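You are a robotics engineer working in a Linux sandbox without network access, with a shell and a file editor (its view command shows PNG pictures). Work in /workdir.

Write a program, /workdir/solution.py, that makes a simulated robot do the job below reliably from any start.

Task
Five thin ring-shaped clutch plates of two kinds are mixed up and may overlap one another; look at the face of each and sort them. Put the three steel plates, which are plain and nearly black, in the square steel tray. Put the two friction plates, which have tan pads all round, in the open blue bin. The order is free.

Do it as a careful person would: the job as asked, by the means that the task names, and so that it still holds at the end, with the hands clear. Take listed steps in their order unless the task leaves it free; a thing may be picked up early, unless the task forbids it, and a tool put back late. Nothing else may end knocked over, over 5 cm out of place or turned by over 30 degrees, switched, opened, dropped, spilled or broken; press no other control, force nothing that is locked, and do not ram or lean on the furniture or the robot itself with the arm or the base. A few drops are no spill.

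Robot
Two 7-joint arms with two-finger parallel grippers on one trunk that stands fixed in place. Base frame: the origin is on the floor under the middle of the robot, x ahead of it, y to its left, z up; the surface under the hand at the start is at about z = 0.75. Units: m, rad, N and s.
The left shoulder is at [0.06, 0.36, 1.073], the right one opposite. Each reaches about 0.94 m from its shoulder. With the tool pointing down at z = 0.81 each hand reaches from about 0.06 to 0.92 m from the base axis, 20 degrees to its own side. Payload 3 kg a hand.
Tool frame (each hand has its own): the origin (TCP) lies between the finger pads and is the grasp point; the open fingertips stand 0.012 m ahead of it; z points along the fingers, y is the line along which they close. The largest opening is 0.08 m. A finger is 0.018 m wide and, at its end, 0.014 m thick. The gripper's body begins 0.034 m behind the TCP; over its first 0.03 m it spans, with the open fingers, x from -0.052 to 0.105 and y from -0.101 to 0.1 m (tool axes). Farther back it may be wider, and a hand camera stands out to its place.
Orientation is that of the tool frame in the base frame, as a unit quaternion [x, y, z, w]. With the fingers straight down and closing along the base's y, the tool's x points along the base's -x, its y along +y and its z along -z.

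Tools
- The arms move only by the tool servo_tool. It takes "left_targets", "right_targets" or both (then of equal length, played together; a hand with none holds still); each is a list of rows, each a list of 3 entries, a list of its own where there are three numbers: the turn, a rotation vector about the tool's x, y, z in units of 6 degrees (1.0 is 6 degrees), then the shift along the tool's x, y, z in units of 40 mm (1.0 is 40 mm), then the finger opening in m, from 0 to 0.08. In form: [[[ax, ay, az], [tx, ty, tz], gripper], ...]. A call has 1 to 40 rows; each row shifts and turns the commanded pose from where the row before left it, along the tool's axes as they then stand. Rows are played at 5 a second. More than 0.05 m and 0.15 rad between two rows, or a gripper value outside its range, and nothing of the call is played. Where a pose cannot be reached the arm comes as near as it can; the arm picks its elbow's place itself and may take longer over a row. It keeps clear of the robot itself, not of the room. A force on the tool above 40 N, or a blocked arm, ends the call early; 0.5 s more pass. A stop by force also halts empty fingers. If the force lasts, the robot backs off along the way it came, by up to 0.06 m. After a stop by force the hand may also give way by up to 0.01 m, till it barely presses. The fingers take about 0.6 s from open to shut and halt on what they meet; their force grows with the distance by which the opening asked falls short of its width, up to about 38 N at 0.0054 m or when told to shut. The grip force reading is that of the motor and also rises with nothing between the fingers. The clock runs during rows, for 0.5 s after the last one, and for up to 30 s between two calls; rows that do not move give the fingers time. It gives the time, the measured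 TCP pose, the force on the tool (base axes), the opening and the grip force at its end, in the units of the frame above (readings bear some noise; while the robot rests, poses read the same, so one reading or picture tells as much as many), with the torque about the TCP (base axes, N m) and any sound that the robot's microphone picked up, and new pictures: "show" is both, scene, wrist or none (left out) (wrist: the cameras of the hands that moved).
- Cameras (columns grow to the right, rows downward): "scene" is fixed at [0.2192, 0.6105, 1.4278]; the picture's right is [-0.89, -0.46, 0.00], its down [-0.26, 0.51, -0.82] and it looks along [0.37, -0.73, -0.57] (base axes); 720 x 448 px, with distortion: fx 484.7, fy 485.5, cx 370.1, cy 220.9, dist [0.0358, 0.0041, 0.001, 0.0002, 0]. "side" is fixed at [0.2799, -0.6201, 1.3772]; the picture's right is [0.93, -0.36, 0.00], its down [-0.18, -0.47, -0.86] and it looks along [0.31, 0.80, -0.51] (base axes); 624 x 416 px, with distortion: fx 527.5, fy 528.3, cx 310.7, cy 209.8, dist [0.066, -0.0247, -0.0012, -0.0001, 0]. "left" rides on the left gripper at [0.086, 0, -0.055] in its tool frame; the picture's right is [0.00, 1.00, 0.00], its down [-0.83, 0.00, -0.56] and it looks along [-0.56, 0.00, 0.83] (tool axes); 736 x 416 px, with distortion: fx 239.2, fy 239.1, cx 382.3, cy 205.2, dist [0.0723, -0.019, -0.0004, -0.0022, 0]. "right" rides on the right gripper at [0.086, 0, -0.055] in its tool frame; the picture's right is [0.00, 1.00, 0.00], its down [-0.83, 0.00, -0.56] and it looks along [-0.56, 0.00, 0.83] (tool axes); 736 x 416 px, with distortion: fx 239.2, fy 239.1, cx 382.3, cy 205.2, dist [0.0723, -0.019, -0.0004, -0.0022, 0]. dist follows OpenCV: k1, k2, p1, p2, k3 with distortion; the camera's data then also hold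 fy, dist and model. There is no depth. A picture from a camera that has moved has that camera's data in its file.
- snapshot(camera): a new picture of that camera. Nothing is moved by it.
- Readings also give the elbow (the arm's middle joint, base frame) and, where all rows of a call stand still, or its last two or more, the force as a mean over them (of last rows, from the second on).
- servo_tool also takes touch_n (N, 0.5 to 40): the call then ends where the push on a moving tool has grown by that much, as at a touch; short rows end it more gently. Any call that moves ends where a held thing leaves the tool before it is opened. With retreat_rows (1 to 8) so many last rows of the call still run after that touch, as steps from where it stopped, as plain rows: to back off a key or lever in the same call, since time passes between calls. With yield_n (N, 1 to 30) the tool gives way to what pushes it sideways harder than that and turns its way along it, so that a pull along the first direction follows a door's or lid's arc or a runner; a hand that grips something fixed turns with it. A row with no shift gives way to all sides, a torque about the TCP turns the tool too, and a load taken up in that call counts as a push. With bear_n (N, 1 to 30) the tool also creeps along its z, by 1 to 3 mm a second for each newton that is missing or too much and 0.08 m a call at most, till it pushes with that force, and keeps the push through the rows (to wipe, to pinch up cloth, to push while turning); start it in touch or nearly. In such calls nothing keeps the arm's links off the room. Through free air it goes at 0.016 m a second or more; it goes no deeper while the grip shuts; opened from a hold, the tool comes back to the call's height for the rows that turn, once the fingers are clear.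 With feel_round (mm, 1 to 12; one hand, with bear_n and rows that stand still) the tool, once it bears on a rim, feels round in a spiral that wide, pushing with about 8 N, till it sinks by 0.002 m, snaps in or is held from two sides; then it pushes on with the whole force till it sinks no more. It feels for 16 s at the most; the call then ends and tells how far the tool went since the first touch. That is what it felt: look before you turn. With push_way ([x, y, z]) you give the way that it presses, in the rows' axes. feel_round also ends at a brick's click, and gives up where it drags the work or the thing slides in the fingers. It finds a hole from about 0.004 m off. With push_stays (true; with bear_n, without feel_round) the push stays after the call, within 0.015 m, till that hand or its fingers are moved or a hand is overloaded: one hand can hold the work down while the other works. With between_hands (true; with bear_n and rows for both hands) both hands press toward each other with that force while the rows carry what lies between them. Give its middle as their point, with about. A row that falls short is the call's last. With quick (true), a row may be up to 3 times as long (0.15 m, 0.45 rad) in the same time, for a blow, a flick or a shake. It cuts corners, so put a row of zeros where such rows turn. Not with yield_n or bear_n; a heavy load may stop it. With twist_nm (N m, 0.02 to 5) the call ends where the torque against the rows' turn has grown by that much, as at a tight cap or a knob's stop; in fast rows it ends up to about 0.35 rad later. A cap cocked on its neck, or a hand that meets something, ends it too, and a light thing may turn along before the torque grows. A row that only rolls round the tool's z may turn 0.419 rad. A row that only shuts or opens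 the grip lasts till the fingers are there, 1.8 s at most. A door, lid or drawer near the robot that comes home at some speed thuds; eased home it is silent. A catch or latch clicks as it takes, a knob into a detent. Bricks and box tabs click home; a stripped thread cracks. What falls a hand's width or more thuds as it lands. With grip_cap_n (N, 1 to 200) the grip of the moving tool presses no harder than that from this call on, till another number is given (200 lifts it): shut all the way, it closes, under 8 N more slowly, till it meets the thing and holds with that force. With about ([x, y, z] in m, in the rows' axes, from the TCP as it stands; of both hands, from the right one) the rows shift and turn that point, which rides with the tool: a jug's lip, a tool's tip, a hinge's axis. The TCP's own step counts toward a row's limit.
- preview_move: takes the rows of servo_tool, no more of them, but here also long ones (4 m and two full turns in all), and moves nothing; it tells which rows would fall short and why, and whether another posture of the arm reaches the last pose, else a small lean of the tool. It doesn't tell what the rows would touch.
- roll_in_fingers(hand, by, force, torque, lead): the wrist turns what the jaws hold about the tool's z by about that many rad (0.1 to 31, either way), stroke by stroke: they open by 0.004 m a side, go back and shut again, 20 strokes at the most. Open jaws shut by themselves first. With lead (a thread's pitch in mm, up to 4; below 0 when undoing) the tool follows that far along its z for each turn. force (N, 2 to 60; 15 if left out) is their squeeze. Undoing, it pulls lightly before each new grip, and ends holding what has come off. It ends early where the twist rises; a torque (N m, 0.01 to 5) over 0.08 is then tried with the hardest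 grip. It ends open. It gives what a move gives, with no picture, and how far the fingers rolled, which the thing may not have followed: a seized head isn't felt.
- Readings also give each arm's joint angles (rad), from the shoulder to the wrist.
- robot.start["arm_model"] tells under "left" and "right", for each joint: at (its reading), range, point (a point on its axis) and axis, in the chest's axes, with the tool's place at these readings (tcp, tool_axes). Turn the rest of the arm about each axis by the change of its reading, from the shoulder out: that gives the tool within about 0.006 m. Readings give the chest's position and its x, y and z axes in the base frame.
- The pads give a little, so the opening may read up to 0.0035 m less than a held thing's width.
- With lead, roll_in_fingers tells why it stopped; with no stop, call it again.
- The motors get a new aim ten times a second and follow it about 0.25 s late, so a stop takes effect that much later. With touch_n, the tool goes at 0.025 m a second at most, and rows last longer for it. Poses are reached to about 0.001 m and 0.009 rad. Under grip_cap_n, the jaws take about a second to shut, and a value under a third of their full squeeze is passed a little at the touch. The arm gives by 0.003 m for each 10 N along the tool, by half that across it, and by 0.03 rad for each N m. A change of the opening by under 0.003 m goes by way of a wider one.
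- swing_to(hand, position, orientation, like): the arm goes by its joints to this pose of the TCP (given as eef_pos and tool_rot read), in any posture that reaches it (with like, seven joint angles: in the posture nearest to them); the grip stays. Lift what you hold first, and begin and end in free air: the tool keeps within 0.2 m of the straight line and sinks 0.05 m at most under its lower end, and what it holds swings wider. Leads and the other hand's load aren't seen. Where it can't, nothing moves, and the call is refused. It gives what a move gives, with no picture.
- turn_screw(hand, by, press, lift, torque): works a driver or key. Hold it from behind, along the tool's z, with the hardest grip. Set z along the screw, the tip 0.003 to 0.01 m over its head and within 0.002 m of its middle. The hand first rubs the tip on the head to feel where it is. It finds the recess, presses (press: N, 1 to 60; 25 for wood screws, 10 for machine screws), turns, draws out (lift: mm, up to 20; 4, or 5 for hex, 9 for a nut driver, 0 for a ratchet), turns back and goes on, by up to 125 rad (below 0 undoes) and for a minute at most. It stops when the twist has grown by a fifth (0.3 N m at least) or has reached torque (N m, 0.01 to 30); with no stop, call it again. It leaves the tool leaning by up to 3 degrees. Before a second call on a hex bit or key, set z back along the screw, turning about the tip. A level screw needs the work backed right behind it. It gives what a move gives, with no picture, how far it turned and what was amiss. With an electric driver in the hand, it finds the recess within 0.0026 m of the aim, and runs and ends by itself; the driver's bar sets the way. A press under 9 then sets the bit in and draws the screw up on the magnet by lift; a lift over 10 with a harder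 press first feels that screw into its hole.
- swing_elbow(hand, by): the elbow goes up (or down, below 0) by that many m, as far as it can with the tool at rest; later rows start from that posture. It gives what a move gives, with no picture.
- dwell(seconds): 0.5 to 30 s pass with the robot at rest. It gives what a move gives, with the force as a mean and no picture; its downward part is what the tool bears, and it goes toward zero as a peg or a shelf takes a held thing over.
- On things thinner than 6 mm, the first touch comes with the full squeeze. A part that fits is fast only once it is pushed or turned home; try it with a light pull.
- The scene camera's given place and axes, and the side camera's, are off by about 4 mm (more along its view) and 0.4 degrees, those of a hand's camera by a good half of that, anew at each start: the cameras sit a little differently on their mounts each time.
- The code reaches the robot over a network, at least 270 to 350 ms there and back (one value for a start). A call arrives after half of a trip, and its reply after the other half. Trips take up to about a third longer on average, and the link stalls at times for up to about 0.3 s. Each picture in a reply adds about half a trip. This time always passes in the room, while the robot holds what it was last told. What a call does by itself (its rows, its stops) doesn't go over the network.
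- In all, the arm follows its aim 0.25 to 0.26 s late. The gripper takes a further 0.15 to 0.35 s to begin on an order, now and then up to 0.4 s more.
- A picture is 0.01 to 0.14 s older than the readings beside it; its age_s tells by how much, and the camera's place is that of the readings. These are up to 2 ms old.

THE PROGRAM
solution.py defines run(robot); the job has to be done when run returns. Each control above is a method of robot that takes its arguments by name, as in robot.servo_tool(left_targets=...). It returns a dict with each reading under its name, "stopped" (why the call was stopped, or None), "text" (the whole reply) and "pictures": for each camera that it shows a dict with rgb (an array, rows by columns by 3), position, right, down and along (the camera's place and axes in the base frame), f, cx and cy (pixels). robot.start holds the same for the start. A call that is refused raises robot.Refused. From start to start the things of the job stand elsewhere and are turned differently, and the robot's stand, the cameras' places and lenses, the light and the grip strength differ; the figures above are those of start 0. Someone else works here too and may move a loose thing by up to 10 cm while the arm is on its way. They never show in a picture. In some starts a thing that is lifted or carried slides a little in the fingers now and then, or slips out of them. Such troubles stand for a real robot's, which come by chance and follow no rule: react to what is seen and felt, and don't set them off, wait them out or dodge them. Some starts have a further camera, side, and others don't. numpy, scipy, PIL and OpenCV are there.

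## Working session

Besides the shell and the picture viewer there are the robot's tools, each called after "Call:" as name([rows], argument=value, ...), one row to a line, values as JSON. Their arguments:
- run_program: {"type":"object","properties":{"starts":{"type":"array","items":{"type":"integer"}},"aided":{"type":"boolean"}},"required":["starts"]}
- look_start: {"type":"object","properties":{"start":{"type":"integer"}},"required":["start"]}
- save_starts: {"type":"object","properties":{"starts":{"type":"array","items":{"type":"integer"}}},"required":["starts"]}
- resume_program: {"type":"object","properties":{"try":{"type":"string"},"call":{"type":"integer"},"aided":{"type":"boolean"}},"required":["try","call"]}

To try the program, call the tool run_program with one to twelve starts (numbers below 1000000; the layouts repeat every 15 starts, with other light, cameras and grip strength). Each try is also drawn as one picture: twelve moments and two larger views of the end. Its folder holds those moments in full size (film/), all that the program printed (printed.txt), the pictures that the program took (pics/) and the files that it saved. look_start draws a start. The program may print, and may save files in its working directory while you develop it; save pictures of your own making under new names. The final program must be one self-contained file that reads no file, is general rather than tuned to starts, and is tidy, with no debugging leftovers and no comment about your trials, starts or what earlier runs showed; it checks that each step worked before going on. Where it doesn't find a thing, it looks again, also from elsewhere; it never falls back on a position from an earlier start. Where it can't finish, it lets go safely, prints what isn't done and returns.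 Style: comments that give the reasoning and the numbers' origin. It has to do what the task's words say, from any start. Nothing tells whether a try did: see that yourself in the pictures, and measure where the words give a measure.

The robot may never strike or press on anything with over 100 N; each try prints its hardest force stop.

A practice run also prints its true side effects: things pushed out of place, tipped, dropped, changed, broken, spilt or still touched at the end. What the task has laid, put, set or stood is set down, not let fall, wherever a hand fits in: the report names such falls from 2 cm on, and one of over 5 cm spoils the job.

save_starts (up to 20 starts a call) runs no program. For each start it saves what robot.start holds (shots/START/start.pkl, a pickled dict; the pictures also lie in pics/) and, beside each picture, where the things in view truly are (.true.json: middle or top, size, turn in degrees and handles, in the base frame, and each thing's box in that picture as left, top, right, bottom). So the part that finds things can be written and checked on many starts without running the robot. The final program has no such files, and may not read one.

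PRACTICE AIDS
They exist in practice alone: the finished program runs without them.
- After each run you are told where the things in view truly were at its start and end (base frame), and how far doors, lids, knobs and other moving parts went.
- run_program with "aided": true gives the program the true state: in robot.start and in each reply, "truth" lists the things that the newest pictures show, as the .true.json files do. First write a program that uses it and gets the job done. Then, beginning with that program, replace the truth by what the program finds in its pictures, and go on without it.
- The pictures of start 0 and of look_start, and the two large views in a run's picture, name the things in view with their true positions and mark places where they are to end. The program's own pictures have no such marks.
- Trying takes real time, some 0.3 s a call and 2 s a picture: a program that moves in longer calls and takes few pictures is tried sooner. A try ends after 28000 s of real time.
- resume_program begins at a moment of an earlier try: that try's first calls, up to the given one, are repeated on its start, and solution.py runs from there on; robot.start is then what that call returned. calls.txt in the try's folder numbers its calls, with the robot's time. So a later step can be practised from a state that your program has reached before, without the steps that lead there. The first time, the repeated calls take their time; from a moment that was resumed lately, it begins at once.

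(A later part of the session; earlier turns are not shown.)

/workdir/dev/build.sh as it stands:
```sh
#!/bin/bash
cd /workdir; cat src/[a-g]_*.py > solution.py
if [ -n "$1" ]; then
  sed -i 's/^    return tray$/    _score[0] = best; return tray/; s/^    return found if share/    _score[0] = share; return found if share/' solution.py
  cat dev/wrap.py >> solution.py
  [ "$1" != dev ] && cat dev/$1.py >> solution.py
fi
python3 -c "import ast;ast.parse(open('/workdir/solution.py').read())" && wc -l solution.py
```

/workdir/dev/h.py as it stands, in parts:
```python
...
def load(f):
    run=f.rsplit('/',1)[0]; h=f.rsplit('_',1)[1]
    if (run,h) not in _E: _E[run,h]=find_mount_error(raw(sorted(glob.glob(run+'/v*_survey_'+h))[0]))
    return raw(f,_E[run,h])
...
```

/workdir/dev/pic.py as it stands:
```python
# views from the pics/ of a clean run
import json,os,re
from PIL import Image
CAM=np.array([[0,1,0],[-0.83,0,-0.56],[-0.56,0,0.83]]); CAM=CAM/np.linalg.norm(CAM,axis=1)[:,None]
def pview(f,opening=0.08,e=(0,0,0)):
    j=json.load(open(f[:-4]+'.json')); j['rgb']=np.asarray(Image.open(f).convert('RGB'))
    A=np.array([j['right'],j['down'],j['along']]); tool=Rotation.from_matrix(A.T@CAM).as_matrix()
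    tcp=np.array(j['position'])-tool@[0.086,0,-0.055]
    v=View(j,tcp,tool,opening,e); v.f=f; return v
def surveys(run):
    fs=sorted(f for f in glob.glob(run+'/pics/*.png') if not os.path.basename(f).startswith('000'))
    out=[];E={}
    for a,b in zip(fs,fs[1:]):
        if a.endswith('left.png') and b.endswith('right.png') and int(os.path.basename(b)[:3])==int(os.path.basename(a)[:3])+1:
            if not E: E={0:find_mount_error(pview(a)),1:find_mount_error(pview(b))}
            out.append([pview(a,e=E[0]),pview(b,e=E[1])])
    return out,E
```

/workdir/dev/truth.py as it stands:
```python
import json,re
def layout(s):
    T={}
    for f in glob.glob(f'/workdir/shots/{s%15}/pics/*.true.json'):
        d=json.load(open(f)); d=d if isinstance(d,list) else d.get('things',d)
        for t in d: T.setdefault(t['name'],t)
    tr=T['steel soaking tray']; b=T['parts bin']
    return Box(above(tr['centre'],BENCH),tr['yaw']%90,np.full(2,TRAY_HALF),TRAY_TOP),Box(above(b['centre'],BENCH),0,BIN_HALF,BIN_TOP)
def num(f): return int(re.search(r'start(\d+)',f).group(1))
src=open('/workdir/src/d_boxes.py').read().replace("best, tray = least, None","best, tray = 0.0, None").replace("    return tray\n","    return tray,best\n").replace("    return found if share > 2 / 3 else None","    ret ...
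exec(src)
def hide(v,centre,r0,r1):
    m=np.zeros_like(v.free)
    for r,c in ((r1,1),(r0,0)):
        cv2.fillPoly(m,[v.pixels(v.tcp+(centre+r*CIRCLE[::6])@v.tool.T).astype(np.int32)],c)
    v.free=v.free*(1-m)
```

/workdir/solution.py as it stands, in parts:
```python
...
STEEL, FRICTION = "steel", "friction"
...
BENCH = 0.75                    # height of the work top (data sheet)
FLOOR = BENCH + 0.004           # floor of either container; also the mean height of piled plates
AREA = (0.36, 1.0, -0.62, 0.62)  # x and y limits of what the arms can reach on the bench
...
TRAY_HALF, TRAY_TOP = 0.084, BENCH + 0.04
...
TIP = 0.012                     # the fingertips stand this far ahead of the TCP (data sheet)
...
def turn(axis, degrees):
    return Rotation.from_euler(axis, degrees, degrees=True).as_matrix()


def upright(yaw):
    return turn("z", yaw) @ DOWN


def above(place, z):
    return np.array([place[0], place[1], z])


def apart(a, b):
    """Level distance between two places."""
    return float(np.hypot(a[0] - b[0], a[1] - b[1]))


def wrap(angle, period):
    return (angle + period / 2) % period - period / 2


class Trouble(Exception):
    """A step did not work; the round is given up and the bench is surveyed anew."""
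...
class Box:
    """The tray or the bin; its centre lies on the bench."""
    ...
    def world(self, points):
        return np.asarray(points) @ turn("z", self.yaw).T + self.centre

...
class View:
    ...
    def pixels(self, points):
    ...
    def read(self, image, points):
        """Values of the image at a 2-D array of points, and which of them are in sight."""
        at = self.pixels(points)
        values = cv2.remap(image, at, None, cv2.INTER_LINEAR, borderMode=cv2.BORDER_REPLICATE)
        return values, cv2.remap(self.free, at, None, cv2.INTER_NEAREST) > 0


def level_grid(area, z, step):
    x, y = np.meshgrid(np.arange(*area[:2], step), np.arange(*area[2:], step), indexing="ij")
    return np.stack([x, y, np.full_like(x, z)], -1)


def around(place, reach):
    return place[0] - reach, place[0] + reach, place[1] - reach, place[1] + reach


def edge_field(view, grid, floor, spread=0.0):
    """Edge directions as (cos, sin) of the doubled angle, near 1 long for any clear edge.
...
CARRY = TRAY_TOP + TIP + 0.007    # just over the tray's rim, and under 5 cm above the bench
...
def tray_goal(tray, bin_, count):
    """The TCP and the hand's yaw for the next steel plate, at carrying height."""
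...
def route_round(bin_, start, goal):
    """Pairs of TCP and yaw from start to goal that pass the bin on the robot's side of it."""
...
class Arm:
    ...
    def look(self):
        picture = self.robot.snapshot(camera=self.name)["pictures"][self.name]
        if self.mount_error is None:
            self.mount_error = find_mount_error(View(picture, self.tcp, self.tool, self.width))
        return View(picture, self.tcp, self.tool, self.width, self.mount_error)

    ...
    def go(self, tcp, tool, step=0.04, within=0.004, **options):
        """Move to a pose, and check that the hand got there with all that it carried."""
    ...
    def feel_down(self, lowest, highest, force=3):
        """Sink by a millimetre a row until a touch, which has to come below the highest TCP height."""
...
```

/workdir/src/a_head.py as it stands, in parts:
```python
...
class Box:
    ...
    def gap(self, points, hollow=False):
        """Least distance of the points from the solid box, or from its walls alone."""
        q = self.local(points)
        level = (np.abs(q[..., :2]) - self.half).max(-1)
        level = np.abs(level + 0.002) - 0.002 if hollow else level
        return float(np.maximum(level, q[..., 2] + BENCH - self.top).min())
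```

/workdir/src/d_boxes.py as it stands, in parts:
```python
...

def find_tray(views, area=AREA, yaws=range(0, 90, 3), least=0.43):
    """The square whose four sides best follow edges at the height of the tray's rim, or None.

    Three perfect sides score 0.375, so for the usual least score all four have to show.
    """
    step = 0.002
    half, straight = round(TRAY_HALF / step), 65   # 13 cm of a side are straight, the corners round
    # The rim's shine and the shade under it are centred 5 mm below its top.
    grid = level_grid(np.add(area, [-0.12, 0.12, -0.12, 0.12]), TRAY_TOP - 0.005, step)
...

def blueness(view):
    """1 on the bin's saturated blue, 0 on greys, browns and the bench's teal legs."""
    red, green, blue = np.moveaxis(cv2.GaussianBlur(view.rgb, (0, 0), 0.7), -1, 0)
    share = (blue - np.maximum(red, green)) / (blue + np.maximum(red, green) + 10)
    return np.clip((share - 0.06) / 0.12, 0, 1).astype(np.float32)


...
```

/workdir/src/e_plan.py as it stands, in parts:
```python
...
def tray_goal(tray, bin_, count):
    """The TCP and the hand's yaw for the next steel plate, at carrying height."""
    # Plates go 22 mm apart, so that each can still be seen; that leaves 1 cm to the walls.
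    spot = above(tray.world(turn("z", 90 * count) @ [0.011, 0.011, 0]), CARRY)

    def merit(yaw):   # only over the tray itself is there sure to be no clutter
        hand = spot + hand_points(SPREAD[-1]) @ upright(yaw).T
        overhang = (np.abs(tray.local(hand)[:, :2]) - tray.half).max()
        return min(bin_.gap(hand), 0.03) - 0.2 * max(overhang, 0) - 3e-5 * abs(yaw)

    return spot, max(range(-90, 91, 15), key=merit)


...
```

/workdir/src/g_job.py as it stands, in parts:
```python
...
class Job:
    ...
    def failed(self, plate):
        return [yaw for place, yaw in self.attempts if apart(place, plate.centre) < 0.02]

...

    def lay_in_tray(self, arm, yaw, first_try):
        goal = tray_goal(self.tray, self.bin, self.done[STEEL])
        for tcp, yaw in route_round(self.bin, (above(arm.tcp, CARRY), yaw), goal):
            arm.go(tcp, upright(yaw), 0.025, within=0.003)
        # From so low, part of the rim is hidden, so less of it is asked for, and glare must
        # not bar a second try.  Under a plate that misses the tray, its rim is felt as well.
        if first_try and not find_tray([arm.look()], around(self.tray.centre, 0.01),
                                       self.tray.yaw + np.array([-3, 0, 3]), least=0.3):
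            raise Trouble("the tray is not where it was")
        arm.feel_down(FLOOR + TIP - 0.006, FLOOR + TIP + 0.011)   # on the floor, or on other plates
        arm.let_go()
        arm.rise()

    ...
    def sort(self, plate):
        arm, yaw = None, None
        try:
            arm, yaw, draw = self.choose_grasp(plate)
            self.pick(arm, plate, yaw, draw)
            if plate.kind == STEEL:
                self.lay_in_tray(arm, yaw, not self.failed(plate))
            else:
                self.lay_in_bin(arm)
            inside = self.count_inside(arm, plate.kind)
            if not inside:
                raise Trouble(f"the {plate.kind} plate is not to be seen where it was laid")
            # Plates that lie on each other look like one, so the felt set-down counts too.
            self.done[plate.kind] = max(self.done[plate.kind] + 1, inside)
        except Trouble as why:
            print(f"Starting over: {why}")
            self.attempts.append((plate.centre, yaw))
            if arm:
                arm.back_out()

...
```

View /workdir/dev/m59.png

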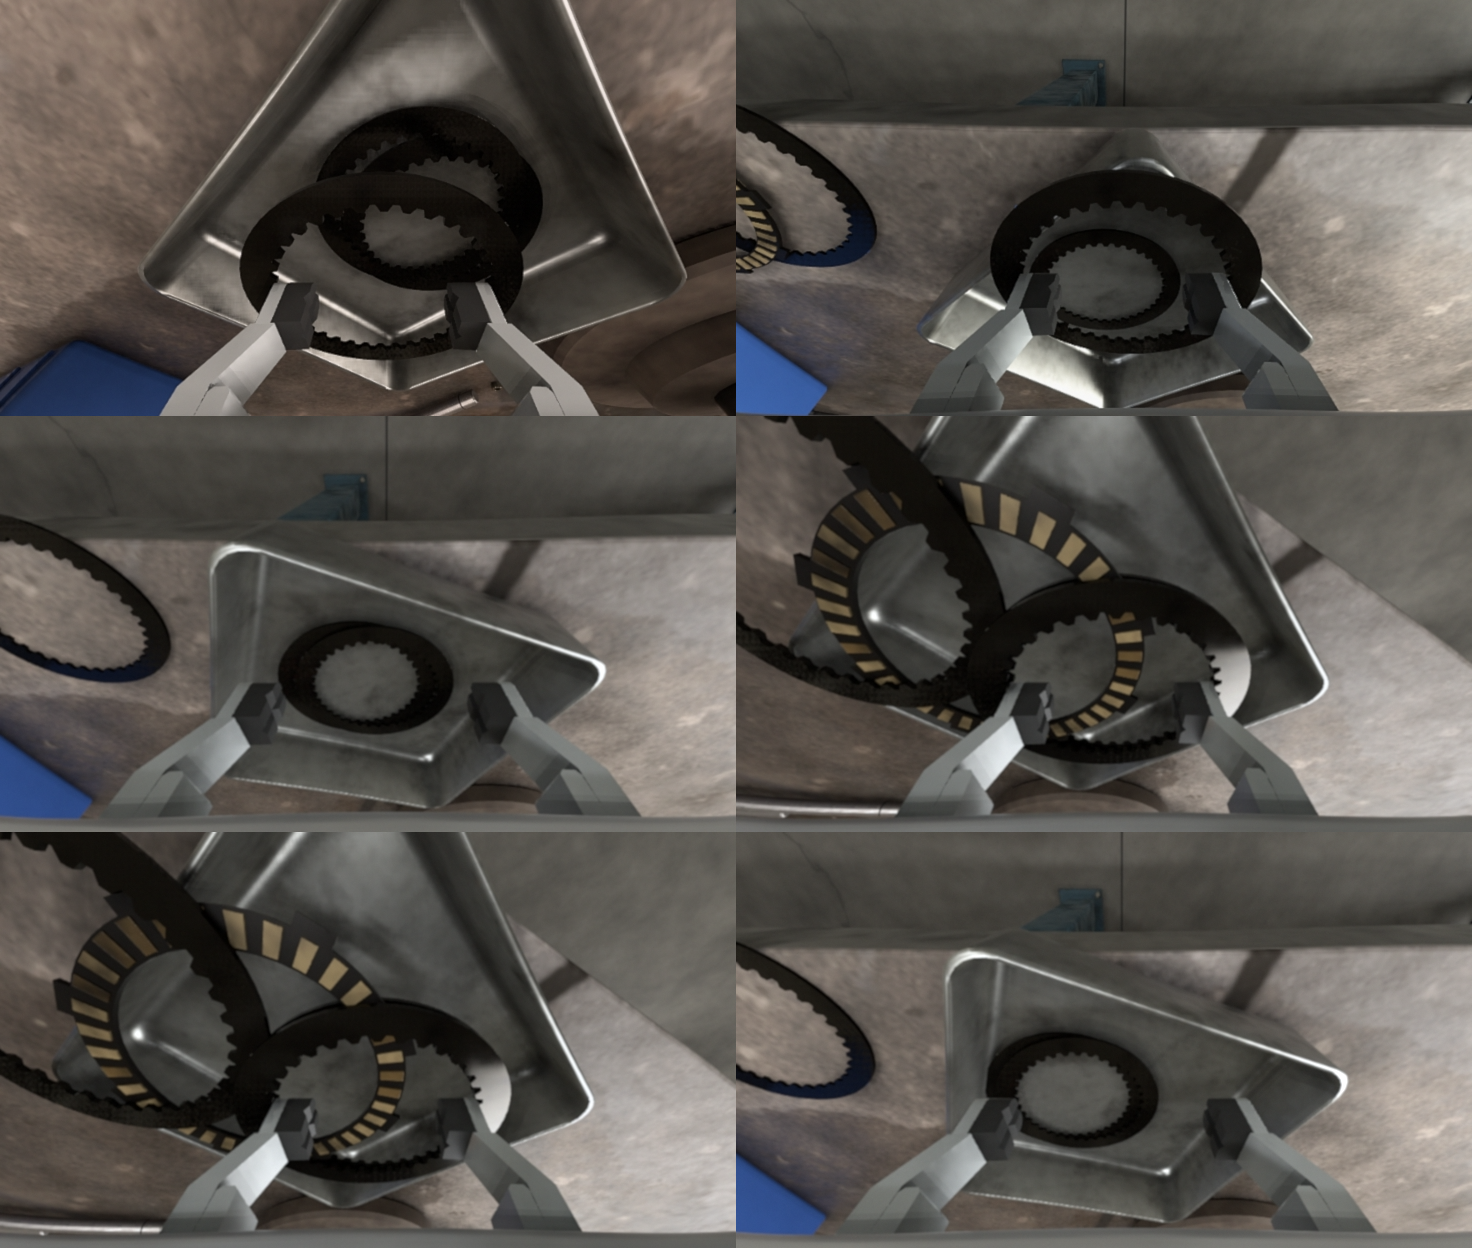

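```bash
cd /workdir && cp -r src dev/src_023 && cp solution.py dev/solution_023.py && python3 - <<'E'
s=open('src/d_boxes.py').read()
a=s.index('def find_tray'); b=s.index('def blueness')
new='''# Half width and height of the two lines that run round the tray: its rim, and the crease
# between wall and floor.  Seen at a slant, either one alone can be taken for the other.
TRAY_LINES = ((0.082, BENCH + 0.039), (0.076, BENCH + 0.01))


def find_tray(views, area=AREA, yaws=range(0, 90, 3), least=0.43):
    """The square whose four sides best follow edges along both of the tray's lines, or None.

    Three perfect sides score 0.375, so for the usual least score all four have to show.
    """
    step, straight = 0.002, 65   # 13 cm of a side are straight, the corners round
    maps = []
    for half, z in TRAY_LINES:
        grid = level_grid(np.add(area, [-0.12, 0.12, -0.12, 0.12]), z, step)
        fields = sum(np.stack(edge_field(view, grid, 0.04, spread=1.3), -1) for view in views)
        allowed = np.pad(np.ones(np.subtract(grid.shape[:2], 120)), 60)
        maps.append((round(half / step), np.dstack([fields, allowed]).astype(np.float32)))
    size = int(np.hypot(*allowed.shape))
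    best, tray = least, None
    for yaw in yaws:   # turn the maps so that the sides run along their rows and columns
        spin = turn("z", -yaw)[:2, :2]
        warp = np.c_[spin, np.array(allowed.shape[::-1]) / 2 - spin @ [size / 2, size / 2]]
        sides = np.zeros((2, 2, size, size), np.float32)
        for half, fields in maps:
            cos2, sin2, seen, inside = cv2.split(
                cv2.warpAffine(fields, warp, (size, size), flags=cv2.INTER_LINEAR | cv2.WARP_INVERSE_MAP))
            across = cv2.addWeighted(cos2, np.cos(np.radians(2 * yaw)), sin2, np.sin(np.radians(2 * yaw)), 0)
            for axis, sign, window in ((0, 1, (straight, 1)), (1, -1, (1, straight))):
                line = sign * cv2.blur(across, window) / np.maximum(cv2.blur(seen, window), 0.6) / len(maps)
                sides[axis] += np.roll(line, half, axis), np.roll(line, -half, axis)
        score = (sides.mean((0, 1)) + sides.min((0, 1))) / 2 * inside
        _, peak, _, at = cv2.minMaxLoc(score)
        if peak > best:
            centre = grid[0, 0, :2] + step * (warp @ [*at, 1])[::-1]
            best, tray = peak, Box(above(centre, BENCH), yaw, np.full(2, TRAY_HALF), TRAY_TOP)
    return tray


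'''
open('src/d_boxes.py','w').write(s[:a]+new+s[b:])

s=open('src/g_job.py').read()
a=s.index('    def lay_in_tray'); b=s.index('        arm.feel_down(FLOOR + TIP - 0.006')
new='''    def lay_in_tray(self, arm, yaw, look_again):
        for _ in range(3):   # follow a tray that was moved, until two looks agree
            goal = tray_goal(self.tray, self.bin, self.done[STEEL])
            for tcp, yaw in route_round(self.bin, (above(arm.tcp, CARRY), yaw), goal):
                arm.go(tcp, upright(yaw), 0.025, within=0.003)
            if not look_again:
                break
            # From so low, part of the tray is hidden, so less of it is asked for.
            before, self.tray = self.tray, find_tray([arm.look()], around(self.tray.centre, 0.05),
                                                     self.tray.yaw + np.arange(-6, 7, 3), least=0.3)
            if not self.tray:
                raise Trouble("the tray is not where it was")
            if apart(before.centre, self.tray.centre) < 0.01:   # the plate's room to the walls
                break
        # Under a plate that misses the tray, the rim is felt too high.
'''
s=s[:a]+new+s[b:]
s=s.replace('''                self.lay_in_tray(arm, yaw, not self.failed(plate))
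''','''                # Glare can spoil the look from close by, so every other try goes by the survey alone.
                self.lay_in_tray(arm, yaw, look_again=len(self.failed(plate)) % 2 == 0)
''')
open('src/g_job.py','w').write(s)
E
cat > dev/t29.py <<'E'
exec(open('/workdir/dev/h.py').read()); exec(open('/workdir/dev/pic.py').read())
exec(open('/workdir/dev/truth.py').read())
from multiprocessing import Pool
from collections import Counter
import time
cv2.setNumThreads(1)
D=pickle.load(open('/workdir/dev/trayset.pkl','rb'))
def one(a):
    tag,(run,fs,E)=a; tr,_=layout(num(run))
    vs=[pview(f,{'survey':0.08,'low':0.0525}[tag],e) for f,e in zip(fs,E)]
    t0=time.process_time()
    t,s=find_tray(vs) if tag=='survey' else find_tray(vs,around(tr.centre,0.05),tr.yaw+np.arange(-6,7,3))
    dt=time.process_time()-t0
    if tag=='survey':   # the best of all else
        for v in vs:
            c=tr.world(np.array([[x,y,z] for x in (-.1,.1) for y in (-.1,.1) for z in (0,0.04)]))
            cv2.fillConvexPoly(v.free,cv2.convexHull(v.pixels(c).astype(np.int32)),0)
        g=find_tray(vs)[1]
    else: g=0
    return tag,fs[0][14:],*(1000*(t.centre-tr.centre)[:2]),wrap(t.yaw-tr.yaw,90),s,g,dt
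jobs=[]
for tag in ('survey','low'):
    c=Counter()
    for x in D[tag]:
        c[x[0]]+=1
        if '016_start5' in x[0] or '/009_' in x[0] and tag=='low': continue
        if tag!='survey' or c[x[0]] in (1,4): jobs.append((tag,x))
with Pool(2) as p: R=p.map(one,jobs,8)
for tag in ('survey','low'):
    A=np.array([r[2:] for r in R if r[0]==tag]); F=[r[1] for r in R if r[0]==tag]; e=np.hypot(A[:,0],A[:,1])
    print(tag,len(A),'bias',A[:,:3].mean(0),'err',np.percentile(e,[50,90,99,100]),'yaw',np.abs(A[:,2]).max(),'score',np.percentile(A[:,3],[0,2,10,50]),'else',np.percentile(A[:,4],[50,90,100]),'t',A[:,5].mean())
    for i in np.argsort(-e)[:5]: print('   ',F[i],A[i])
E
time python3 dev/t29.py
```

```text
survey 152 bias [-0.58 -1.76  0.02] err [2.8  5.64 7.28 7.48] yaw 3.0 score [0.62 0.62 0.68 0.75] else [0.2  0.25 0.34] t 2.7810693882960518
    015_start18/pics/104_left.png [-2.17 -7.16  1.    0.79  0.21  3.24]
    015_start17/pics/111_left.png [ 0.91 -7.3   1.    0.68  0.19  3.19]
    023_start53/pics/112_left.png [ 1.14 -7.12  0.    0.77  0.18  2.49]
    021_start42/pics/003_left.png [-3.34 -6.23  0.    0.72  0.17  2.91]
    015_start23/pics/105_left.png [ 3.73 -5.97  0.    0.73  0.24  3.27]
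low 201 bias [ 1.75 -0.13  0.6 ] err [ 2.79  5.63 10.87 12.84] yaw 6.0 score [0.29 0.39 0.45 0.56] else [0. 0. 0.] t 0.03325716006467539
    022_start8/pics/074_left.png [ -2.07 -12.67   3.     0.35   0.     0.04]
    015_start17/pics/029_left.png [ 8.35  9.59 -6.    0.47  0.    0.05]
    017_start8/pics/073_left.png [ -1.45 -10.77   3.     0.29   0.     0.04]
    016_start3/pics/257_left.png [6.86 6.9  6.   0.48 0.   0.03]
    021_start48/pics/167_left.png [6.86 6.9  6.   0.5  0.   0.03]
real	8m22.084s
user	13m49.846s
sys	0m30.530s
```

```bash
cd /workdir && cat dev/f1.py; cat > dev/f3.py <<'E'

# ---- fault injection: the tray's believed place is wrong at the first try for each plate
_rng = np.random.default_rng()
_tray = Job.lay_in_tray
def lay_in_tray(self, arm, yaw, look_again):
    if look_again:
        size = (0.026, 0.045, 0.08)[self.done[STEEL] % 3]
        while True:
            d = turn('z', _rng.uniform(0, 360)) @ [size, 0, 0]
            if self.bin.gap((self.tray.centre + d)[None]) > 0.12 and apart(self.tray.centre + d, self.bin.centre + [0.151, 0.534, 0]) > 0.24 and 0.53 < self.tray.centre[0] + d[0] < 0.8: break
        self.tray.centre = self.tray.centre + d; print('tray off', d.round(3))
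    return _tray(self, arm, yaw, look_again)
Job.lay_in_tray = lay_in_tray
E
dev/build.sh f3
```

```text
# ---- fault injection: believed places are wrong, as if things had been moved after the survey
_survey, _k = Job.survey, [0]
_choose = Job.choose_grasp
_rng = np.random.default_rng(int(_t.time()))
def _shift(lo=0.03, hi=0.1):
    a = _rng.uniform(0, 6.28); return _rng.uniform(lo, hi) * np.array([np.cos(a), np.sin(a), 0])
_seen = {}
_tray, _bin, _pick = Job.lay_in_tray, Job.lay_in_bin, Job.pick
def once(key, n):
    _seen[key] = _seen.get(key, 0) + 1; return _seen[key] in n
def pick(self, arm, plate, yaw):
    if once('p', (2,)): d = _shift(); plate.centre = plate.centre + d; print('plate off', d.round(3))
    return _pick(self, arm, plate, yaw)
def lay_in_tray(self, arm, yaw, ft):
    if once('t', (1, 3)):
        while True:
            d = _shift()
            if self.bin.gap((self.tray.centre + d)[None]) > 0.12 and apart(self.tray.centre + d, self.bin.centre + [0.151, 0.534, 0]) > 0.24 and self.tray.centre[0] + d[0] < 0.8: break
        self.tray.centre = self.tray.centre + d; print('tray off', d.round(3))
    return _tray(self, arm, yaw, ft)
def lay_in_bin(self, arm):
    if once('b', (1, 2)): d = _shift(); self.bin.centre = self.bin.centre + d; self.bin.yaw += _rng.uniform(-15, 15); print('bin off', d.round(3))
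    return _bin(self, arm)
Job.pick, Job.lay_in_tray, Job.lay_in_bin = pick, lay_in_tray, lay_in_bin
958 solution.py
```

Call:
run_program(starts=[58,59,54,61], aided=true)

```text
start 58: the program ran to its end; ended at 353 s after 164 calls; force stops 0; side effects: none; picture: runs/024_start58/film.png
truly, at the start (base frame, m): steel clutch plate middle [0.549, -0.11, 0.754], turned -90.0 degrees; steel soaking tray middle [0.744, 0.183, 0.77], turned -168.0 degrees; worn friction plate middle [0.549, -0.06, 0.754], turned -90.0 degrees; parts bin middle [0.715, -0.131, 0.812], turned 0.0 degrees; steel clutch plate middle [0.549, -0.01, 0.754], turned -90.0 degrees; worn friction plate middle [0.549, 0.04, 0.753], turned -90.0 degrees; steel clutch plate middle [0.549, 0.09, 0.751], turned -90.0 degrees; wire brush middle [0.565, -0.42, 0.77], turned 88.0 degrees
truly, at the end (base frame, m): steel clutch plate middle [0.753, 0.195, 0.755], turned -119.0 degrees; steel soaking tray middle [0.744, 0.183, 0.77], turned -168.0 degrees; worn friction plate middle [0.709, -0.166, 0.755], turned -13.0 degrees; parts bin middle [0.715, -0.131, 0.812], turned 0.0 degrees; steel clutch plate middle [0.727, 0.186, 0.757], turned -31.0 degrees; worn friction plate middle [0.71, -0.185, 0.758], turned -5.0 degrees; steel clutch plate middle [0.751, 0.164, 0.759], turned -124.0 degrees; wire brush middle [0.565, -0.42, 0.77], turned 88.0 degrees; blue plastic scraper middle [0.674, -0.394, 0.761], turned 85.0 degrees
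tray off [-0.023  0.012  0.   ]
tray off [-0.007 -0.045  0.   ]
tray off [-0.042 -0.068  0.   ]
The steel plates are in the tray.
The friction plates are in the bin.

start 59: the program ran to its end; ended at 376 s after 171 calls; force stops 0; side effects: none; picture: runs/024_start59/film.png
truly, at the start (base frame, m): steel clutch plate middle [0.599, -0.06, 0.754], turned -90.0 degrees; steel soaking tray middle [0.763, 0.241, 0.77], turned 0.0 degrees; worn friction plate middle [0.599, -0.01, 0.754], turned -90.0 degrees; parts bin middle [0.765, -0.081, 0.812], turned 0.0 degrees; steel clutch plate middle [0.599, 0.04, 0.754], turned -90.0 degrees; worn friction plate middle [0.599, 0.09, 0.753], turned -90.0 degrees; steel clutch plate middle [0.599, 0.14, 0.751], turned -90.0 degrees; wire brush middle [0.615, -0.37, 0.77], turned 88.0 degrees; blue plastic scraper middle [0.724, -0.344, 0.761], turned 85.0 degrees
truly, at the end (base frame, m): steel clutch plate middle [0.751, 0.25, 0.755], turned -44.0 degrees; steel soaking tray middle [0.763, 0.24, 0.77], turned 0.0 degrees; worn friction plate middle [0.761, -0.113, 0.755], turned -8.0 degrees; parts bin middle [0.765, -0.081, 0.812], turned 0.0 degrees; steel clutch plate middle [0.751, 0.25, 0.757], turned -135.0 degrees; worn friction plate middle [0.767, -0.136, 0.758], turned -7.0 degrees; steel clutch plate middle [0.771, 0.222, 0.759], turned -136.0 degrees; wire brush middle [0.615, -0.37, 0.77], turned 88.0 degrees; blue plastic scraper middle [0.724, -0.344, 0.761], turned 85.0 degrees
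tray off [ 0.007 -0.025  0.   ]
tray off [-0.025 -0.037  0.   ]
tray off [-0.04  -0.069  0.   ]
The steel plates are in the tray.
The friction plates are in the bin.

start 54: the program ran to its end; ended at 407 s after 184 calls; force stops 0; side effects: none; picture: runs/024_start54/film.png
truly, at the start (base frame, m): steel clutch plate middle [0.499, -0.11, 0.754], turned -90.0 degrees; steel soaking tray middle [0.693, 0.181, 0.77], turned 96.0 degrees; worn friction plate middle [0.499, -0.06, 0.754], turned -90.0 degrees; parts bin middle [0.665, -0.131, 0.812], turned 0.0 degrees; steel clutch plate middle [0.499, -0.01, 0.754], turned -90.0 degrees; worn friction plate middle [0.499, 0.04, 0.753], turned -90.0 degrees; steel clutch plate middle [0.499, 0.09, 0.751], turned -90.0 degrees; low round stool middle [0.816, 0.403, 0.833], turned -90.0 degrees; small nut middle [0.854, 0.243, 0.752], turned -80.0 degrees; wire brush middle [0.515, -0.42, 0.77], turned 88.0 degrees
truly, at the end (base frame, m): steel clutch plate middle [0.703, 0.198, 0.755], turned -45.0 degrees; steel soaking tray middle [0.693, 0.181, 0.77], turned 96.0 degrees; worn friction plate middle [0.655, -0.165, 0.755], turned -9.0 degrees; parts bin middle [0.665, -0.131, 0.812], turned 0.0 degrees; steel clutch plate middle [0.679, 0.19, 0.757], turned -32.0 degrees; worn friction plate middle [0.663, -0.184, 0.758], turned -9.0 degrees; steel clutch plate middle [0.683, 0.17, 0.759], turned -120.0 degrees; wire brush middle [0.515, -0.42, 0.77], turned 88.0 degrees; blue plastic scraper middle [0.624, -0.394, 0.761], turned 85.0 degrees; low round stool middle [0.816, 0.403, 0.833], turned -90.0 degrees
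tray off [-0.016  0.021  0.   ]
tray off [ 0.044 -0.009  0.   ]
tray off [-0.056 -0.057  0.   ]
Starting over: the tray is not where it was
The steel plates are in the tray.
The friction plates are in the bin.

start 61: the program ran to its end; ended at 404 s after 181 calls; force stops 0; side effects: none; picture: runs/024_start61/film.png
truly, at the start (base frame, m): steel clutch plate middle [0.499, -0.16, 0.754], turned -90.0 degrees; steel soaking tray middle [0.687, 0.078, 0.77], turned -180.0 degrees; worn friction plate middle [0.499, -0.11, 0.754], turned -90.0 degrees; parts bin middle [0.665, -0.181, 0.812], turned 0.0 degrees; steel clutch plate middle [0.499, -0.06, 0.754], turned -90.0 degrees; worn friction plate middle [0.499, -0.01, 0.753], turned -90.0 degrees; steel clutch plate middle [0.499, 0.04, 0.751], turned -90.0 degrees; low round stool middle [0.815, 0.353, 0.833], turned -90.0 degrees; wire brush middle [0.515, -0.47, 0.77], turned 88.0 degrees; small nut middle [0.854, 0.193, 0.752], turned -80.0 degrees
truly, at the end (base frame, m): steel clutch plate middle [0.7, 0.093, 0.755], turned -46.0 degrees; steel soaking tray middle [0.687, 0.078, 0.77], turned -180.0 degrees; worn friction plate middle [0.661, -0.218, 0.755], turned -18.0 degrees; parts bin middle [0.665, -0.181, 0.812], turned 0.0 degrees; steel clutch plate middle [0.683, 0.09, 0.757], turned -137.0 degrees; worn friction plate middle [0.66, -0.234, 0.758], turned -11.0 degrees; steel clutch plate middle [0.679, 0.07, 0.759], turned -121.0 degrees; wire brush middle [0.515, -0.47, 0.77], turned 88.0 degrees; low round stool middle [0.815, 0.353, 0.833], turned -90.0 degrees
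tray off [-0.021 -0.016  0.   ]
tray off [-0.042 -0.016  0.   ]
tray off [-0.032  0.073  0.   ]
Starting over: the tray is not where it was
The steel plates are in the tray.
The friction plates are in the bin.
```

```bash
cd /workdir && python3 - <<'E'
s=open('src/e_plan.py').read()
old='''    spot = above(tray.world(turn("z", 90 * count) @ [0.011, 0.011, 0]), CARRY)
'''
new='''    spot = above(tray.centre + turn("z", 120 * count) @ [0.0127, 0, 0], CARRY)
'''
assert old in s
open('src/e_plan.py','w').write(s.replace(old,new))
E
dev/build.sh; awk 'length>118{print FILENAME": "FNR": "length}' solution.py; grep -c -E "_score|pickle|truth" solution.py
```

```text
902 solution.py
0
```

Call:
run_program(starts=[65,66,67,68,69,70,71,72,73,74,75,76], aided=false)

```text
start 65: the program ran to its end; ended at 331 s after 146 calls; force stops 0; side effects: none; picture: runs/025_start65/film.png
truly, at the start (base frame, m): steel clutch plate middle [0.499, -0.06, 0.754], turned -90.0 degrees; steel soaking tray middle [0.574, 0.3, 0.77], turned 14.0 degrees; worn friction plate middle [0.499, -0.01, 0.754], turned -90.0 degrees; parts bin middle [0.665, -0.081, 0.812], turned 0.0 degrees; steel clutch plate middle [0.499, 0.04, 0.754], turned -90.0 degrees; worn friction plate middle [0.499, 0.09, 0.753], turned -90.0 degrees; steel clutch plate middle [0.499, 0.14, 0.751], turned -90.0 degrees; wire brush middle [0.515, -0.37, 0.77], turned 88.0 degrees; low round stool middle [0.816, 0.453, 0.833], turned -90.0 degrees; blue plastic scraper middle [0.624, -0.344, 0.761], turned 85.0 degrees
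truly, at the end (base frame, m): steel clutch plate middle [0.585, 0.298, 0.755], turned -119.0 degrees; steel soaking tray middle [0.576, 0.302, 0.77], turned 14.0 degrees; worn friction plate middle [0.658, -0.113, 0.755], turned -10.0 degrees; parts bin middle [0.665, -0.081, 0.812], turned 0.0 degrees; steel clutch plate middle [0.567, 0.31, 0.757], turned -30.0 degrees; worn friction plate middle [0.664, -0.129, 0.758], turned -12.0 degrees; steel clutch plate middle [0.569, 0.286, 0.759], turned -151.0 degrees; wire brush middle [0.515, -0.37, 0.77], turned 88.0 degrees; blue plastic scraper middle [0.624, -0.344, 0.761], turned 85.0 degrees
The steel plates are in the tray.
The friction plates are in the bin.

start 66: the program ran to its end; ended at 337 s after 149 calls; force stops 0; side effects: none; picture: runs/025_start66/film.png
truly, at the start (base frame, m): steel clutch plate middle [0.599, -0.06, 0.754], turned -90.0 degrees; steel soaking tray middle [0.761, 0.223, 0.77], turned 96.0 degrees; worn friction plate middle [0.599, -0.01, 0.754], turned -90.0 degrees; parts bin middle [0.765, -0.081, 0.812], turned 0.0 degrees; steel clutch plate middle [0.599, 0.04, 0.754], turned -90.0 degrees; worn friction plate middle [0.599, 0.09, 0.753], turned -90.0 degrees; steel clutch plate middle [0.599, 0.14, 0.751], turned -90.0 degrees; wire brush middle [0.615, -0.37, 0.77], turned 88.0 degrees; blue plastic scraper middle [0.724, -0.344, 0.761], turned 85.0 degrees
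truly, at the end (base frame, m): steel clutch plate middle [0.778, 0.225, 0.755], turned -119.0 degrees; steel soaking tray middle [0.762, 0.225, 0.77], turned 96.0 degrees; worn friction plate middle [0.755, -0.121, 0.755], turned -10.0 degrees; parts bin middle [0.765, -0.081, 0.812], turned 0.0 degrees; steel clutch plate middle [0.758, 0.237, 0.757], turned -45.0 degrees; worn friction plate middle [0.759, -0.113, 0.758], turned -7.0 degrees; steel clutch plate middle [0.757, 0.214, 0.759], turned -136.0 degrees; wire brush middle [0.615, -0.37, 0.77], turned 88.0 degrees; blue plastic scraper middle [0.724, -0.344, 0.761], turned 85.0 degrees
The steel plates are in the tray.
The friction plates are in the bin.

start 67: the program ran to its end; ended at 331 s after 144 calls; force stops 0; side effects: none; picture: runs/025_start67/film.png
truly, at the start (base frame, m): steel clutch plate middle [0.549, -0.16, 0.754], turned -90.0 degrees; steel soaking tray middle [0.768, 0.093, 0.77], turned -102.0 degrees; worn friction plate middle [0.549, -0.11, 0.754], turned -90.0 degrees; parts bin middle [0.715, -0.181, 0.812], turned 0.0 degrees; steel clutch plate middle [0.549, -0.06, 0.754], turned -90.0 degrees; worn friction plate middle [0.549, -0.01, 0.753], turned -90.0 degrees; steel clutch plate middle [0.549, 0.04, 0.751], turned -90.0 degrees; wire brush middle [0.565, -0.47, 0.77], turned 88.0 degrees; blue plastic scraper middle [0.674, -0.444, 0.761], turned 85.0 degrees; low round stool middle [0.865, 0.353, 0.833], turned -90.0 degrees
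truly, at the end (base frame, m): steel clutch plate middle [0.781, 0.092, 0.755], turned -61.0 degrees; steel soaking tray middle [0.768, 0.093, 0.77], turned -102.0 degrees; worn friction plate middle [0.708, -0.221, 0.755], turned -9.0 degrees; parts bin middle [0.715, -0.181, 0.812], turned 0.0 degrees; steel clutch plate middle [0.762, 0.104, 0.757], turned -45.0 degrees; worn friction plate middle [0.71, -0.212, 0.758], turned -8.0 degrees; steel clutch plate middle [0.761, 0.078, 0.759], turned -152.0 degrees; wire brush middle [0.565, -0.47, 0.77], turned 88.0 degrees
The steel plates are in the tray.
The friction plates are in the bin.

start 68: the program ran to its end; ended at 335 s after 143 calls; force stops 0; side effects: none; picture: runs/025_start68/film.png
truly, at the start (base frame, m): steel clutch plate middle [0.499, -0.06, 0.754], turned -90.0 degrees; steel soaking tray middle [0.554, 0.335, 0.77], turned 69.0 degrees; worn friction plate middle [0.499, -0.01, 0.754], turned -90.0 degrees; parts bin middle [0.665, -0.081, 0.812], turned 0.0 degrees; steel clutch plate middle [0.499, 0.04, 0.754], turned -90.0 degrees; worn friction plate middle [0.499, 0.09, 0.753], turned -90.0 degrees; steel clutch plate middle [0.499, 0.14, 0.751], turned -90.0 degrees; wire brush middle [0.515, -0.37, 0.77], turned 88.0 degrees; blue plastic scraper middle [0.624, -0.344, 0.761], turned 85.0 degrees
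truly, at the end (base frame, m): steel clutch plate middle [0.565, 0.33, 0.755], turned -75.0 degrees; steel soaking tray middle [0.554, 0.336, 0.77], turned 69.0 degrees; worn friction plate middle [0.657, -0.119, 0.755], turned -9.0 degrees; parts bin middle [0.665, -0.081, 0.812], turned 0.0 degrees; steel clutch plate middle [0.543, 0.339, 0.757], turned -61.0 degrees; worn friction plate middle [0.663, -0.121, 0.758], turned -8.0 degrees; steel clutch plate middle [0.546, 0.317, 0.759], turned -165.0 degrees; wire brush middle [0.515, -0.37, 0.77], turned 88.0 degrees; blue plastic scraper middle [0.624, -0.344, 0.761], turned 85.0 degrees
The steel plates are in the tray.
The friction plates are in the bin.

start 69: the program ran to its end; ended at 334 s after 145 calls; force stops 0; side effects: none; picture: runs/025_start69/film.png
truly, at the start (base frame, m): steel clutch plate middle [0.499, -0.11, 0.754], turned -90.0 degrees; steel soaking tray middle [0.693, 0.181, 0.77], turned 96.0 degrees; worn friction plate middle [0.499, -0.06, 0.754], turned -90.0 degrees; parts bin middle [0.665, -0.131, 0.812], turned 0.0 degrees; steel clutch plate middle [0.499, -0.01, 0.754], turned -90.0 degrees; worn friction plate middle [0.499, 0.04, 0.753], turned -90.0 degrees; steel clutch plate middle [0.499, 0.09, 0.751], turned -90.0 degrees; low round stool middle [0.815, 0.403, 0.833], turned -90.0 degrees
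truly, at the end (base frame, m): steel clutch plate middle [0.706, 0.183, 0.755], turned -45.0 degrees; steel soaking tray middle [0.693, 0.181, 0.77], turned 96.0 degrees; worn friction plate middle [0.659, -0.172, 0.755], turned -10.0 degrees; parts bin middle [0.665, -0.131, 0.812], turned 0.0 degrees; steel clutch plate middle [0.686, 0.194, 0.757], turned 0.0 degrees; worn friction plate middle [0.658, -0.161, 0.758], turned -8.0 degrees; steel clutch plate middle [0.687, 0.168, 0.759], turned -135.0 degrees; wire brush middle [0.515, -0.42, 0.77], turned 88.0 degrees; blue plastic scraper middle [0.624, -0.394, 0.761], turned 85.0 degrees; low round stool middle [0.815, 0.403, 0.833], turned -90.0 degrees
The steel plates are in the tray.
The friction plates are in the bin.

start 70: the program ran to its end; ended at 325 s after 145 calls; force stops 0; side effects: worn friction plate was let fall 4 cm into its place; picture: runs/025_start70/film.png
truly, at the start (base frame, m): steel clutch plate middle [0.549, -0.16, 0.754], turned -90.0 degrees; steel soaking tray middle [0.622, 0.233, 0.77], turned 42.0 degrees; worn friction plate middle [0.549, -0.11, 0.754], turned -90.0 degrees; parts bin middle [0.715, -0.181, 0.812], turned 0.0 degrees; steel clutch plate middle [0.549, -0.06, 0.754], turned -90.0 degrees; worn friction plate middle [0.549, -0.01, 0.753], turned -90.0 degrees; steel clutch plate middle [0.549, 0.04, 0.751], turned -90.0 degrees; low round stool middle [0.866, 0.353, 0.833], turned -90.0 degrees; wire brush middle [0.565, -0.47, 0.77], turned 88.0 degrees; small nut middle [0.904, 0.193, 0.752], turned -80.0 degrees
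truly, at the end (base frame, m): steel clutch plate middle [0.632, 0.226, 0.755], turned -90.0 degrees; steel soaking tray middle [0.622, 0.232, 0.77], turned 42.0 degrees; worn friction plate middle [0.709, -0.214, 0.755], turned -10.0 degrees; parts bin middle [0.715, -0.181, 0.812], turned 0.0 degrees; steel clutch plate middle [0.613, 0.238, 0.757], turned -90.0 degrees; worn friction plate middle [0.712, -0.232, 0.758], turned -13.0 degrees; steel clutch plate middle [0.615, 0.218, 0.759], turned -105.0 degrees; wire brush middle [0.565, -0.47, 0.77], turned 88.0 degrees
The steel plates are in the tray.
The friction plates are in the bin.

start 71: the program ran to its end; ended at 323 s after 146 calls; force stops 0; side effects: none; picture: runs/025_start71/film.png
truly, at the start (base frame, m): steel clutch plate middle [0.499, -0.16, 0.754], turned -90.0 degrees; steel soaking tray middle [0.715, 0.1, 0.77], turned -169.0 degrees; worn friction plate middle [0.499, -0.11, 0.754], turned -90.0 degrees; parts bin middle [0.665, -0.181, 0.812], turned 0.0 degrees; steel clutch plate middle [0.499, -0.06, 0.754], turned -90.0 degrees; worn friction plate middle [0.499, -0.01, 0.753], turned -90.0 degrees; steel clutch plate middle [0.499, 0.04, 0.751], turned -90.0 degrees; wire brush middle [0.515, -0.47, 0.77], turned 88.0 degrees; blue plastic scraper middle [0.624, -0.444, 0.761], turned 85.0 degrees
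truly, at the end (base frame, m): steel clutch plate middle [0.727, 0.102, 0.755], turned -119.0 degrees; steel soaking tray middle [0.715, 0.1, 0.77], turned -169.0 degrees; worn friction plate middle [0.661, -0.219, 0.755], turned -9.0 degrees; parts bin middle [0.665, -0.181, 0.812], turned 0.0 degrees; steel clutch plate middle [0.705, 0.114, 0.757], turned -30.0 degrees; worn friction plate middle [0.661, -0.205, 0.758], turned -7.0 degrees; steel clutch plate middle [0.708, 0.091, 0.759], turned -120.0 degrees; low round stool middle [0.816, 0.353, 0.833], turned -90.0 degrees; wire brush middle [0.515, -0.47, 0.77], turned 88.0 degrees
The steel plates are in the tray.
The friction plates are in the bin.

start 72: the program ran to its end; ended at 333 s after 147 calls; force stops 0; side effects: none; picture: runs/025_start72/film.png
truly, at the start (base frame, m): steel clutch plate middle [0.549, -0.11, 0.754], turned -90.0 degrees; steel soaking tray middle [0.723, 0.154, 0.77], turned 174.0 degrees; worn friction plate middle [0.549, -0.06, 0.754], turned -90.0 degrees; parts bin middle [0.715, -0.131, 0.812], turned 0.0 degrees; steel clutch plate middle [0.549, -0.01, 0.754], turned -90.0 degrees; worn friction plate middle [0.549, 0.04, 0.753], turned -90.0 degrees; steel clutch plate middle [0.549, 0.09, 0.751], turned -90.0 degrees; wire brush middle [0.565, -0.42, 0.77], turned 88.0 degrees; low round stool middle [0.865, 0.403, 0.833], turned -90.0 degrees
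truly, at the end (base frame, m): steel clutch plate middle [0.734, 0.15, 0.755], turned -134.0 degrees; steel soaking tray middle [0.723, 0.154, 0.77], turned 174.0 degrees; worn friction plate middle [0.709, -0.169, 0.755], turned -9.0 degrees; parts bin middle [0.715, -0.131, 0.812], turned 0.0 degrees; steel clutch plate middle [0.711, 0.161, 0.757], turned -46.0 degrees; worn friction plate middle [0.708, -0.165, 0.758], turned -8.0 degrees; steel clutch plate middle [0.714, 0.137, 0.759], turned -155.0 degrees; wire brush middle [0.565, -0.42, 0.77], turned 88.0 degrees; blue plastic scraper middle [0.674, -0.394, 0.761], turned 85.0 degrees
The steel plates are in the tray.
The friction plates are in the bin.

start 73: the program ran to its end; ended at 341 s after 145 calls; force stops 0; side effects: none; picture: runs/025_start73/film.png
truly, at the start (base frame, m): steel clutch plate middle [0.549, -0.11, 0.754], turned -90.0 degrees; steel soaking tray middle [0.744, 0.183, 0.77], turned -168.0 degrees; worn friction plate middle [0.549, -0.06, 0.754], turned -90.0 degrees; parts bin middle [0.715, -0.131, 0.812], turned 0.0 degrees; steel clutch plate middle [0.549, -0.01, 0.754], turned -90.0 degrees; worn friction plate middle [0.549, 0.04, 0.753], turned -90.0 degrees; steel clutch plate middle [0.549, 0.09, 0.751], turned -90.0 degrees; low round stool middle [0.866, 0.403, 0.833], turned -90.0 degrees; wire brush middle [0.565, -0.42, 0.77], turned 88.0 degrees
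truly, at the end (base frame, m): steel clutch plate middle [0.759, 0.183, 0.755], turned -120.0 degrees; steel soaking tray middle [0.744, 0.183, 0.77], turned -168.0 degrees; worn friction plate middle [0.71, -0.173, 0.755], turned -9.0 degrees; parts bin middle [0.715, -0.131, 0.812], turned 0.0 degrees; steel clutch plate middle [0.738, 0.195, 0.757], turned -30.0 degrees; worn friction plate middle [0.71, -0.163, 0.758], turned -8.0 degrees; steel clutch plate middle [0.738, 0.172, 0.759], turned -121.0 degrees; wire brush middle [0.565, -0.42, 0.77], turned 88.0 degrees; blue plastic scraper middle [0.674, -0.394, 0.761], turned 85.0 degrees
The steel plates are in the tray.
The friction plates are in the bin.

start 74: the program ran to its end; ended at 330 s after 146 calls; force stops 0; side effects: none; picture: runs/025_start74/film.png
truly, at the start (base frame, m): steel clutch plate middle [0.599, -0.06, 0.754], turned -90.0 degrees; steel soaking tray middle [0.763, 0.241, 0.77], turned 0.0 degrees; worn friction plate middle [0.599, -0.01, 0.754], turned -90.0 degrees; parts bin middle [0.765, -0.081, 0.812], turned 0.0 degrees; steel clutch plate middle [0.599, 0.04, 0.754], turned -90.0 degrees; worn friction plate middle [0.599, 0.09, 0.753], turned -90.0 degrees; steel clutch plate middle [0.599, 0.14, 0.751], turned -90.0 degrees; wire brush middle [0.615, -0.37, 0.77], turned 88.0 degrees
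truly, at the end (base frame, m): steel clutch plate middle [0.778, 0.24, 0.755], turned -90.0 degrees; steel soaking tray middle [0.763, 0.241, 0.77], turned 0.0 degrees; worn friction plate middle [0.759, -0.113, 0.755], turned -8.0 degrees; parts bin middle [0.765, -0.081, 0.812], turned 0.0 degrees; steel clutch plate middle [0.759, 0.253, 0.757], turned -6.0 degrees; worn friction plate middle [0.763, -0.132, 0.758], turned -9.0 degrees; steel clutch plate middle [0.759, 0.23, 0.759], turned -136.0 degrees; wire brush middle [0.615, -0.37, 0.77], turned 88.0 degrees; blue plastic scraper middle [0.724, -0.344, 0.761], turned 85.0 degrees
The steel plates are in the tray.
The friction plates are in the bin.

start 75: the program ran to its end; ended at 335 s after 142 calls; force stops 0; side effects: none; picture: runs/025_start75/film.png
truly, at the start (base frame, m): steel clutch plate middle [0.499, -0.06, 0.754], turned -90.0 degrees; steel soaking tray middle [0.662, 0.175, 0.77], turned -7.0 degrees; worn friction plate middle [0.499, -0.01, 0.754], turned -90.0 degrees; parts bin middle [0.665, -0.081, 0.812], turned 0.0 degrees; steel clutch plate middle [0.499, 0.04, 0.754], turned -90.0 degrees; worn friction plate middle [0.499, 0.09, 0.753], turned -90.0 degrees; steel clutch plate middle [0.499, 0.14, 0.751], turned -90.0 degrees; wire brush middle [0.515, -0.37, 0.77], turned 88.0 degrees; blue plastic scraper middle [0.624, -0.344, 0.761], turned 85.0 degrees
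truly, at the end (base frame, m): steel clutch plate middle [0.673, 0.176, 0.755], turned -136.0 degrees; steel soaking tray middle [0.662, 0.174, 0.77], turned -7.0 degrees; worn friction plate middle [0.657, -0.112, 0.755], turned -9.0 degrees; parts bin middle [0.665, -0.081, 0.812], turned 0.0 degrees; steel clutch plate middle [0.658, 0.185, 0.757], turned -46.0 degrees; worn friction plate middle [0.661, -0.133, 0.758], turned -4.0 degrees; steel clutch plate middle [0.655, 0.164, 0.759], turned -150.0 degrees; wire brush middle [0.515, -0.37, 0.77], turned 88.0 degrees; blue plastic scraper middle [0.624, -0.344, 0.761], turned 85.0 degrees
The steel plates are in the tray.
The friction plates are in the bin.

start 76: the program ran to its end; ended at 327 s after 147 calls; force stops 0; side effects: none; picture: runs/025_start76/film.png
truly, at the start (base frame, m): steel clutch plate middle [0.499, -0.16, 0.754], turned -90.0 degrees; steel soaking tray middle [0.687, 0.078, 0.77], turned -180.0 degrees; worn friction plate middle [0.499, -0.11, 0.754], turned -90.0 degrees; parts bin middle [0.665, -0.181, 0.812], turned 0.0 degrees; steel clutch plate middle [0.499, -0.06, 0.754], turned -90.0 degrees; worn friction plate middle [0.499, -0.01, 0.753], turned -90.0 degrees; steel clutch plate middle [0.499, 0.04, 0.751], turned -90.0 degrees; wire brush middle [0.515, -0.47, 0.77], turned 88.0 degrees; low round stool middle [0.815, 0.353, 0.833], turned -90.0 degrees; blue plastic scraper middle [0.624, -0.444, 0.761], turned 85.0 degrees
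truly, at the end (base frame, m): steel clutch plate middle [0.7, 0.081, 0.755], turned -90.0 degrees; steel soaking tray middle [0.687, 0.079, 0.77], turned -180.0 degrees; worn friction plate middle [0.657, -0.217, 0.755], turned -9.0 degrees; parts bin middle [0.665, -0.181, 0.812], turned 0.0 degrees; steel clutch plate middle [0.681, 0.094, 0.757], turned -46.0 degrees; worn friction plate middle [0.661, -0.233, 0.758], turned -17.0 degrees; steel clutch plate middle [0.68, 0.068, 0.759], turned -136.0 degrees; low round stool middle [0.815, 0.353, 0.833], turned -90.0 degrees; wire brush middle [0.515, -0.47, 0.77], turned 88.0 degrees
The steel plates are in the tray.
The friction plates are in the bin.
```

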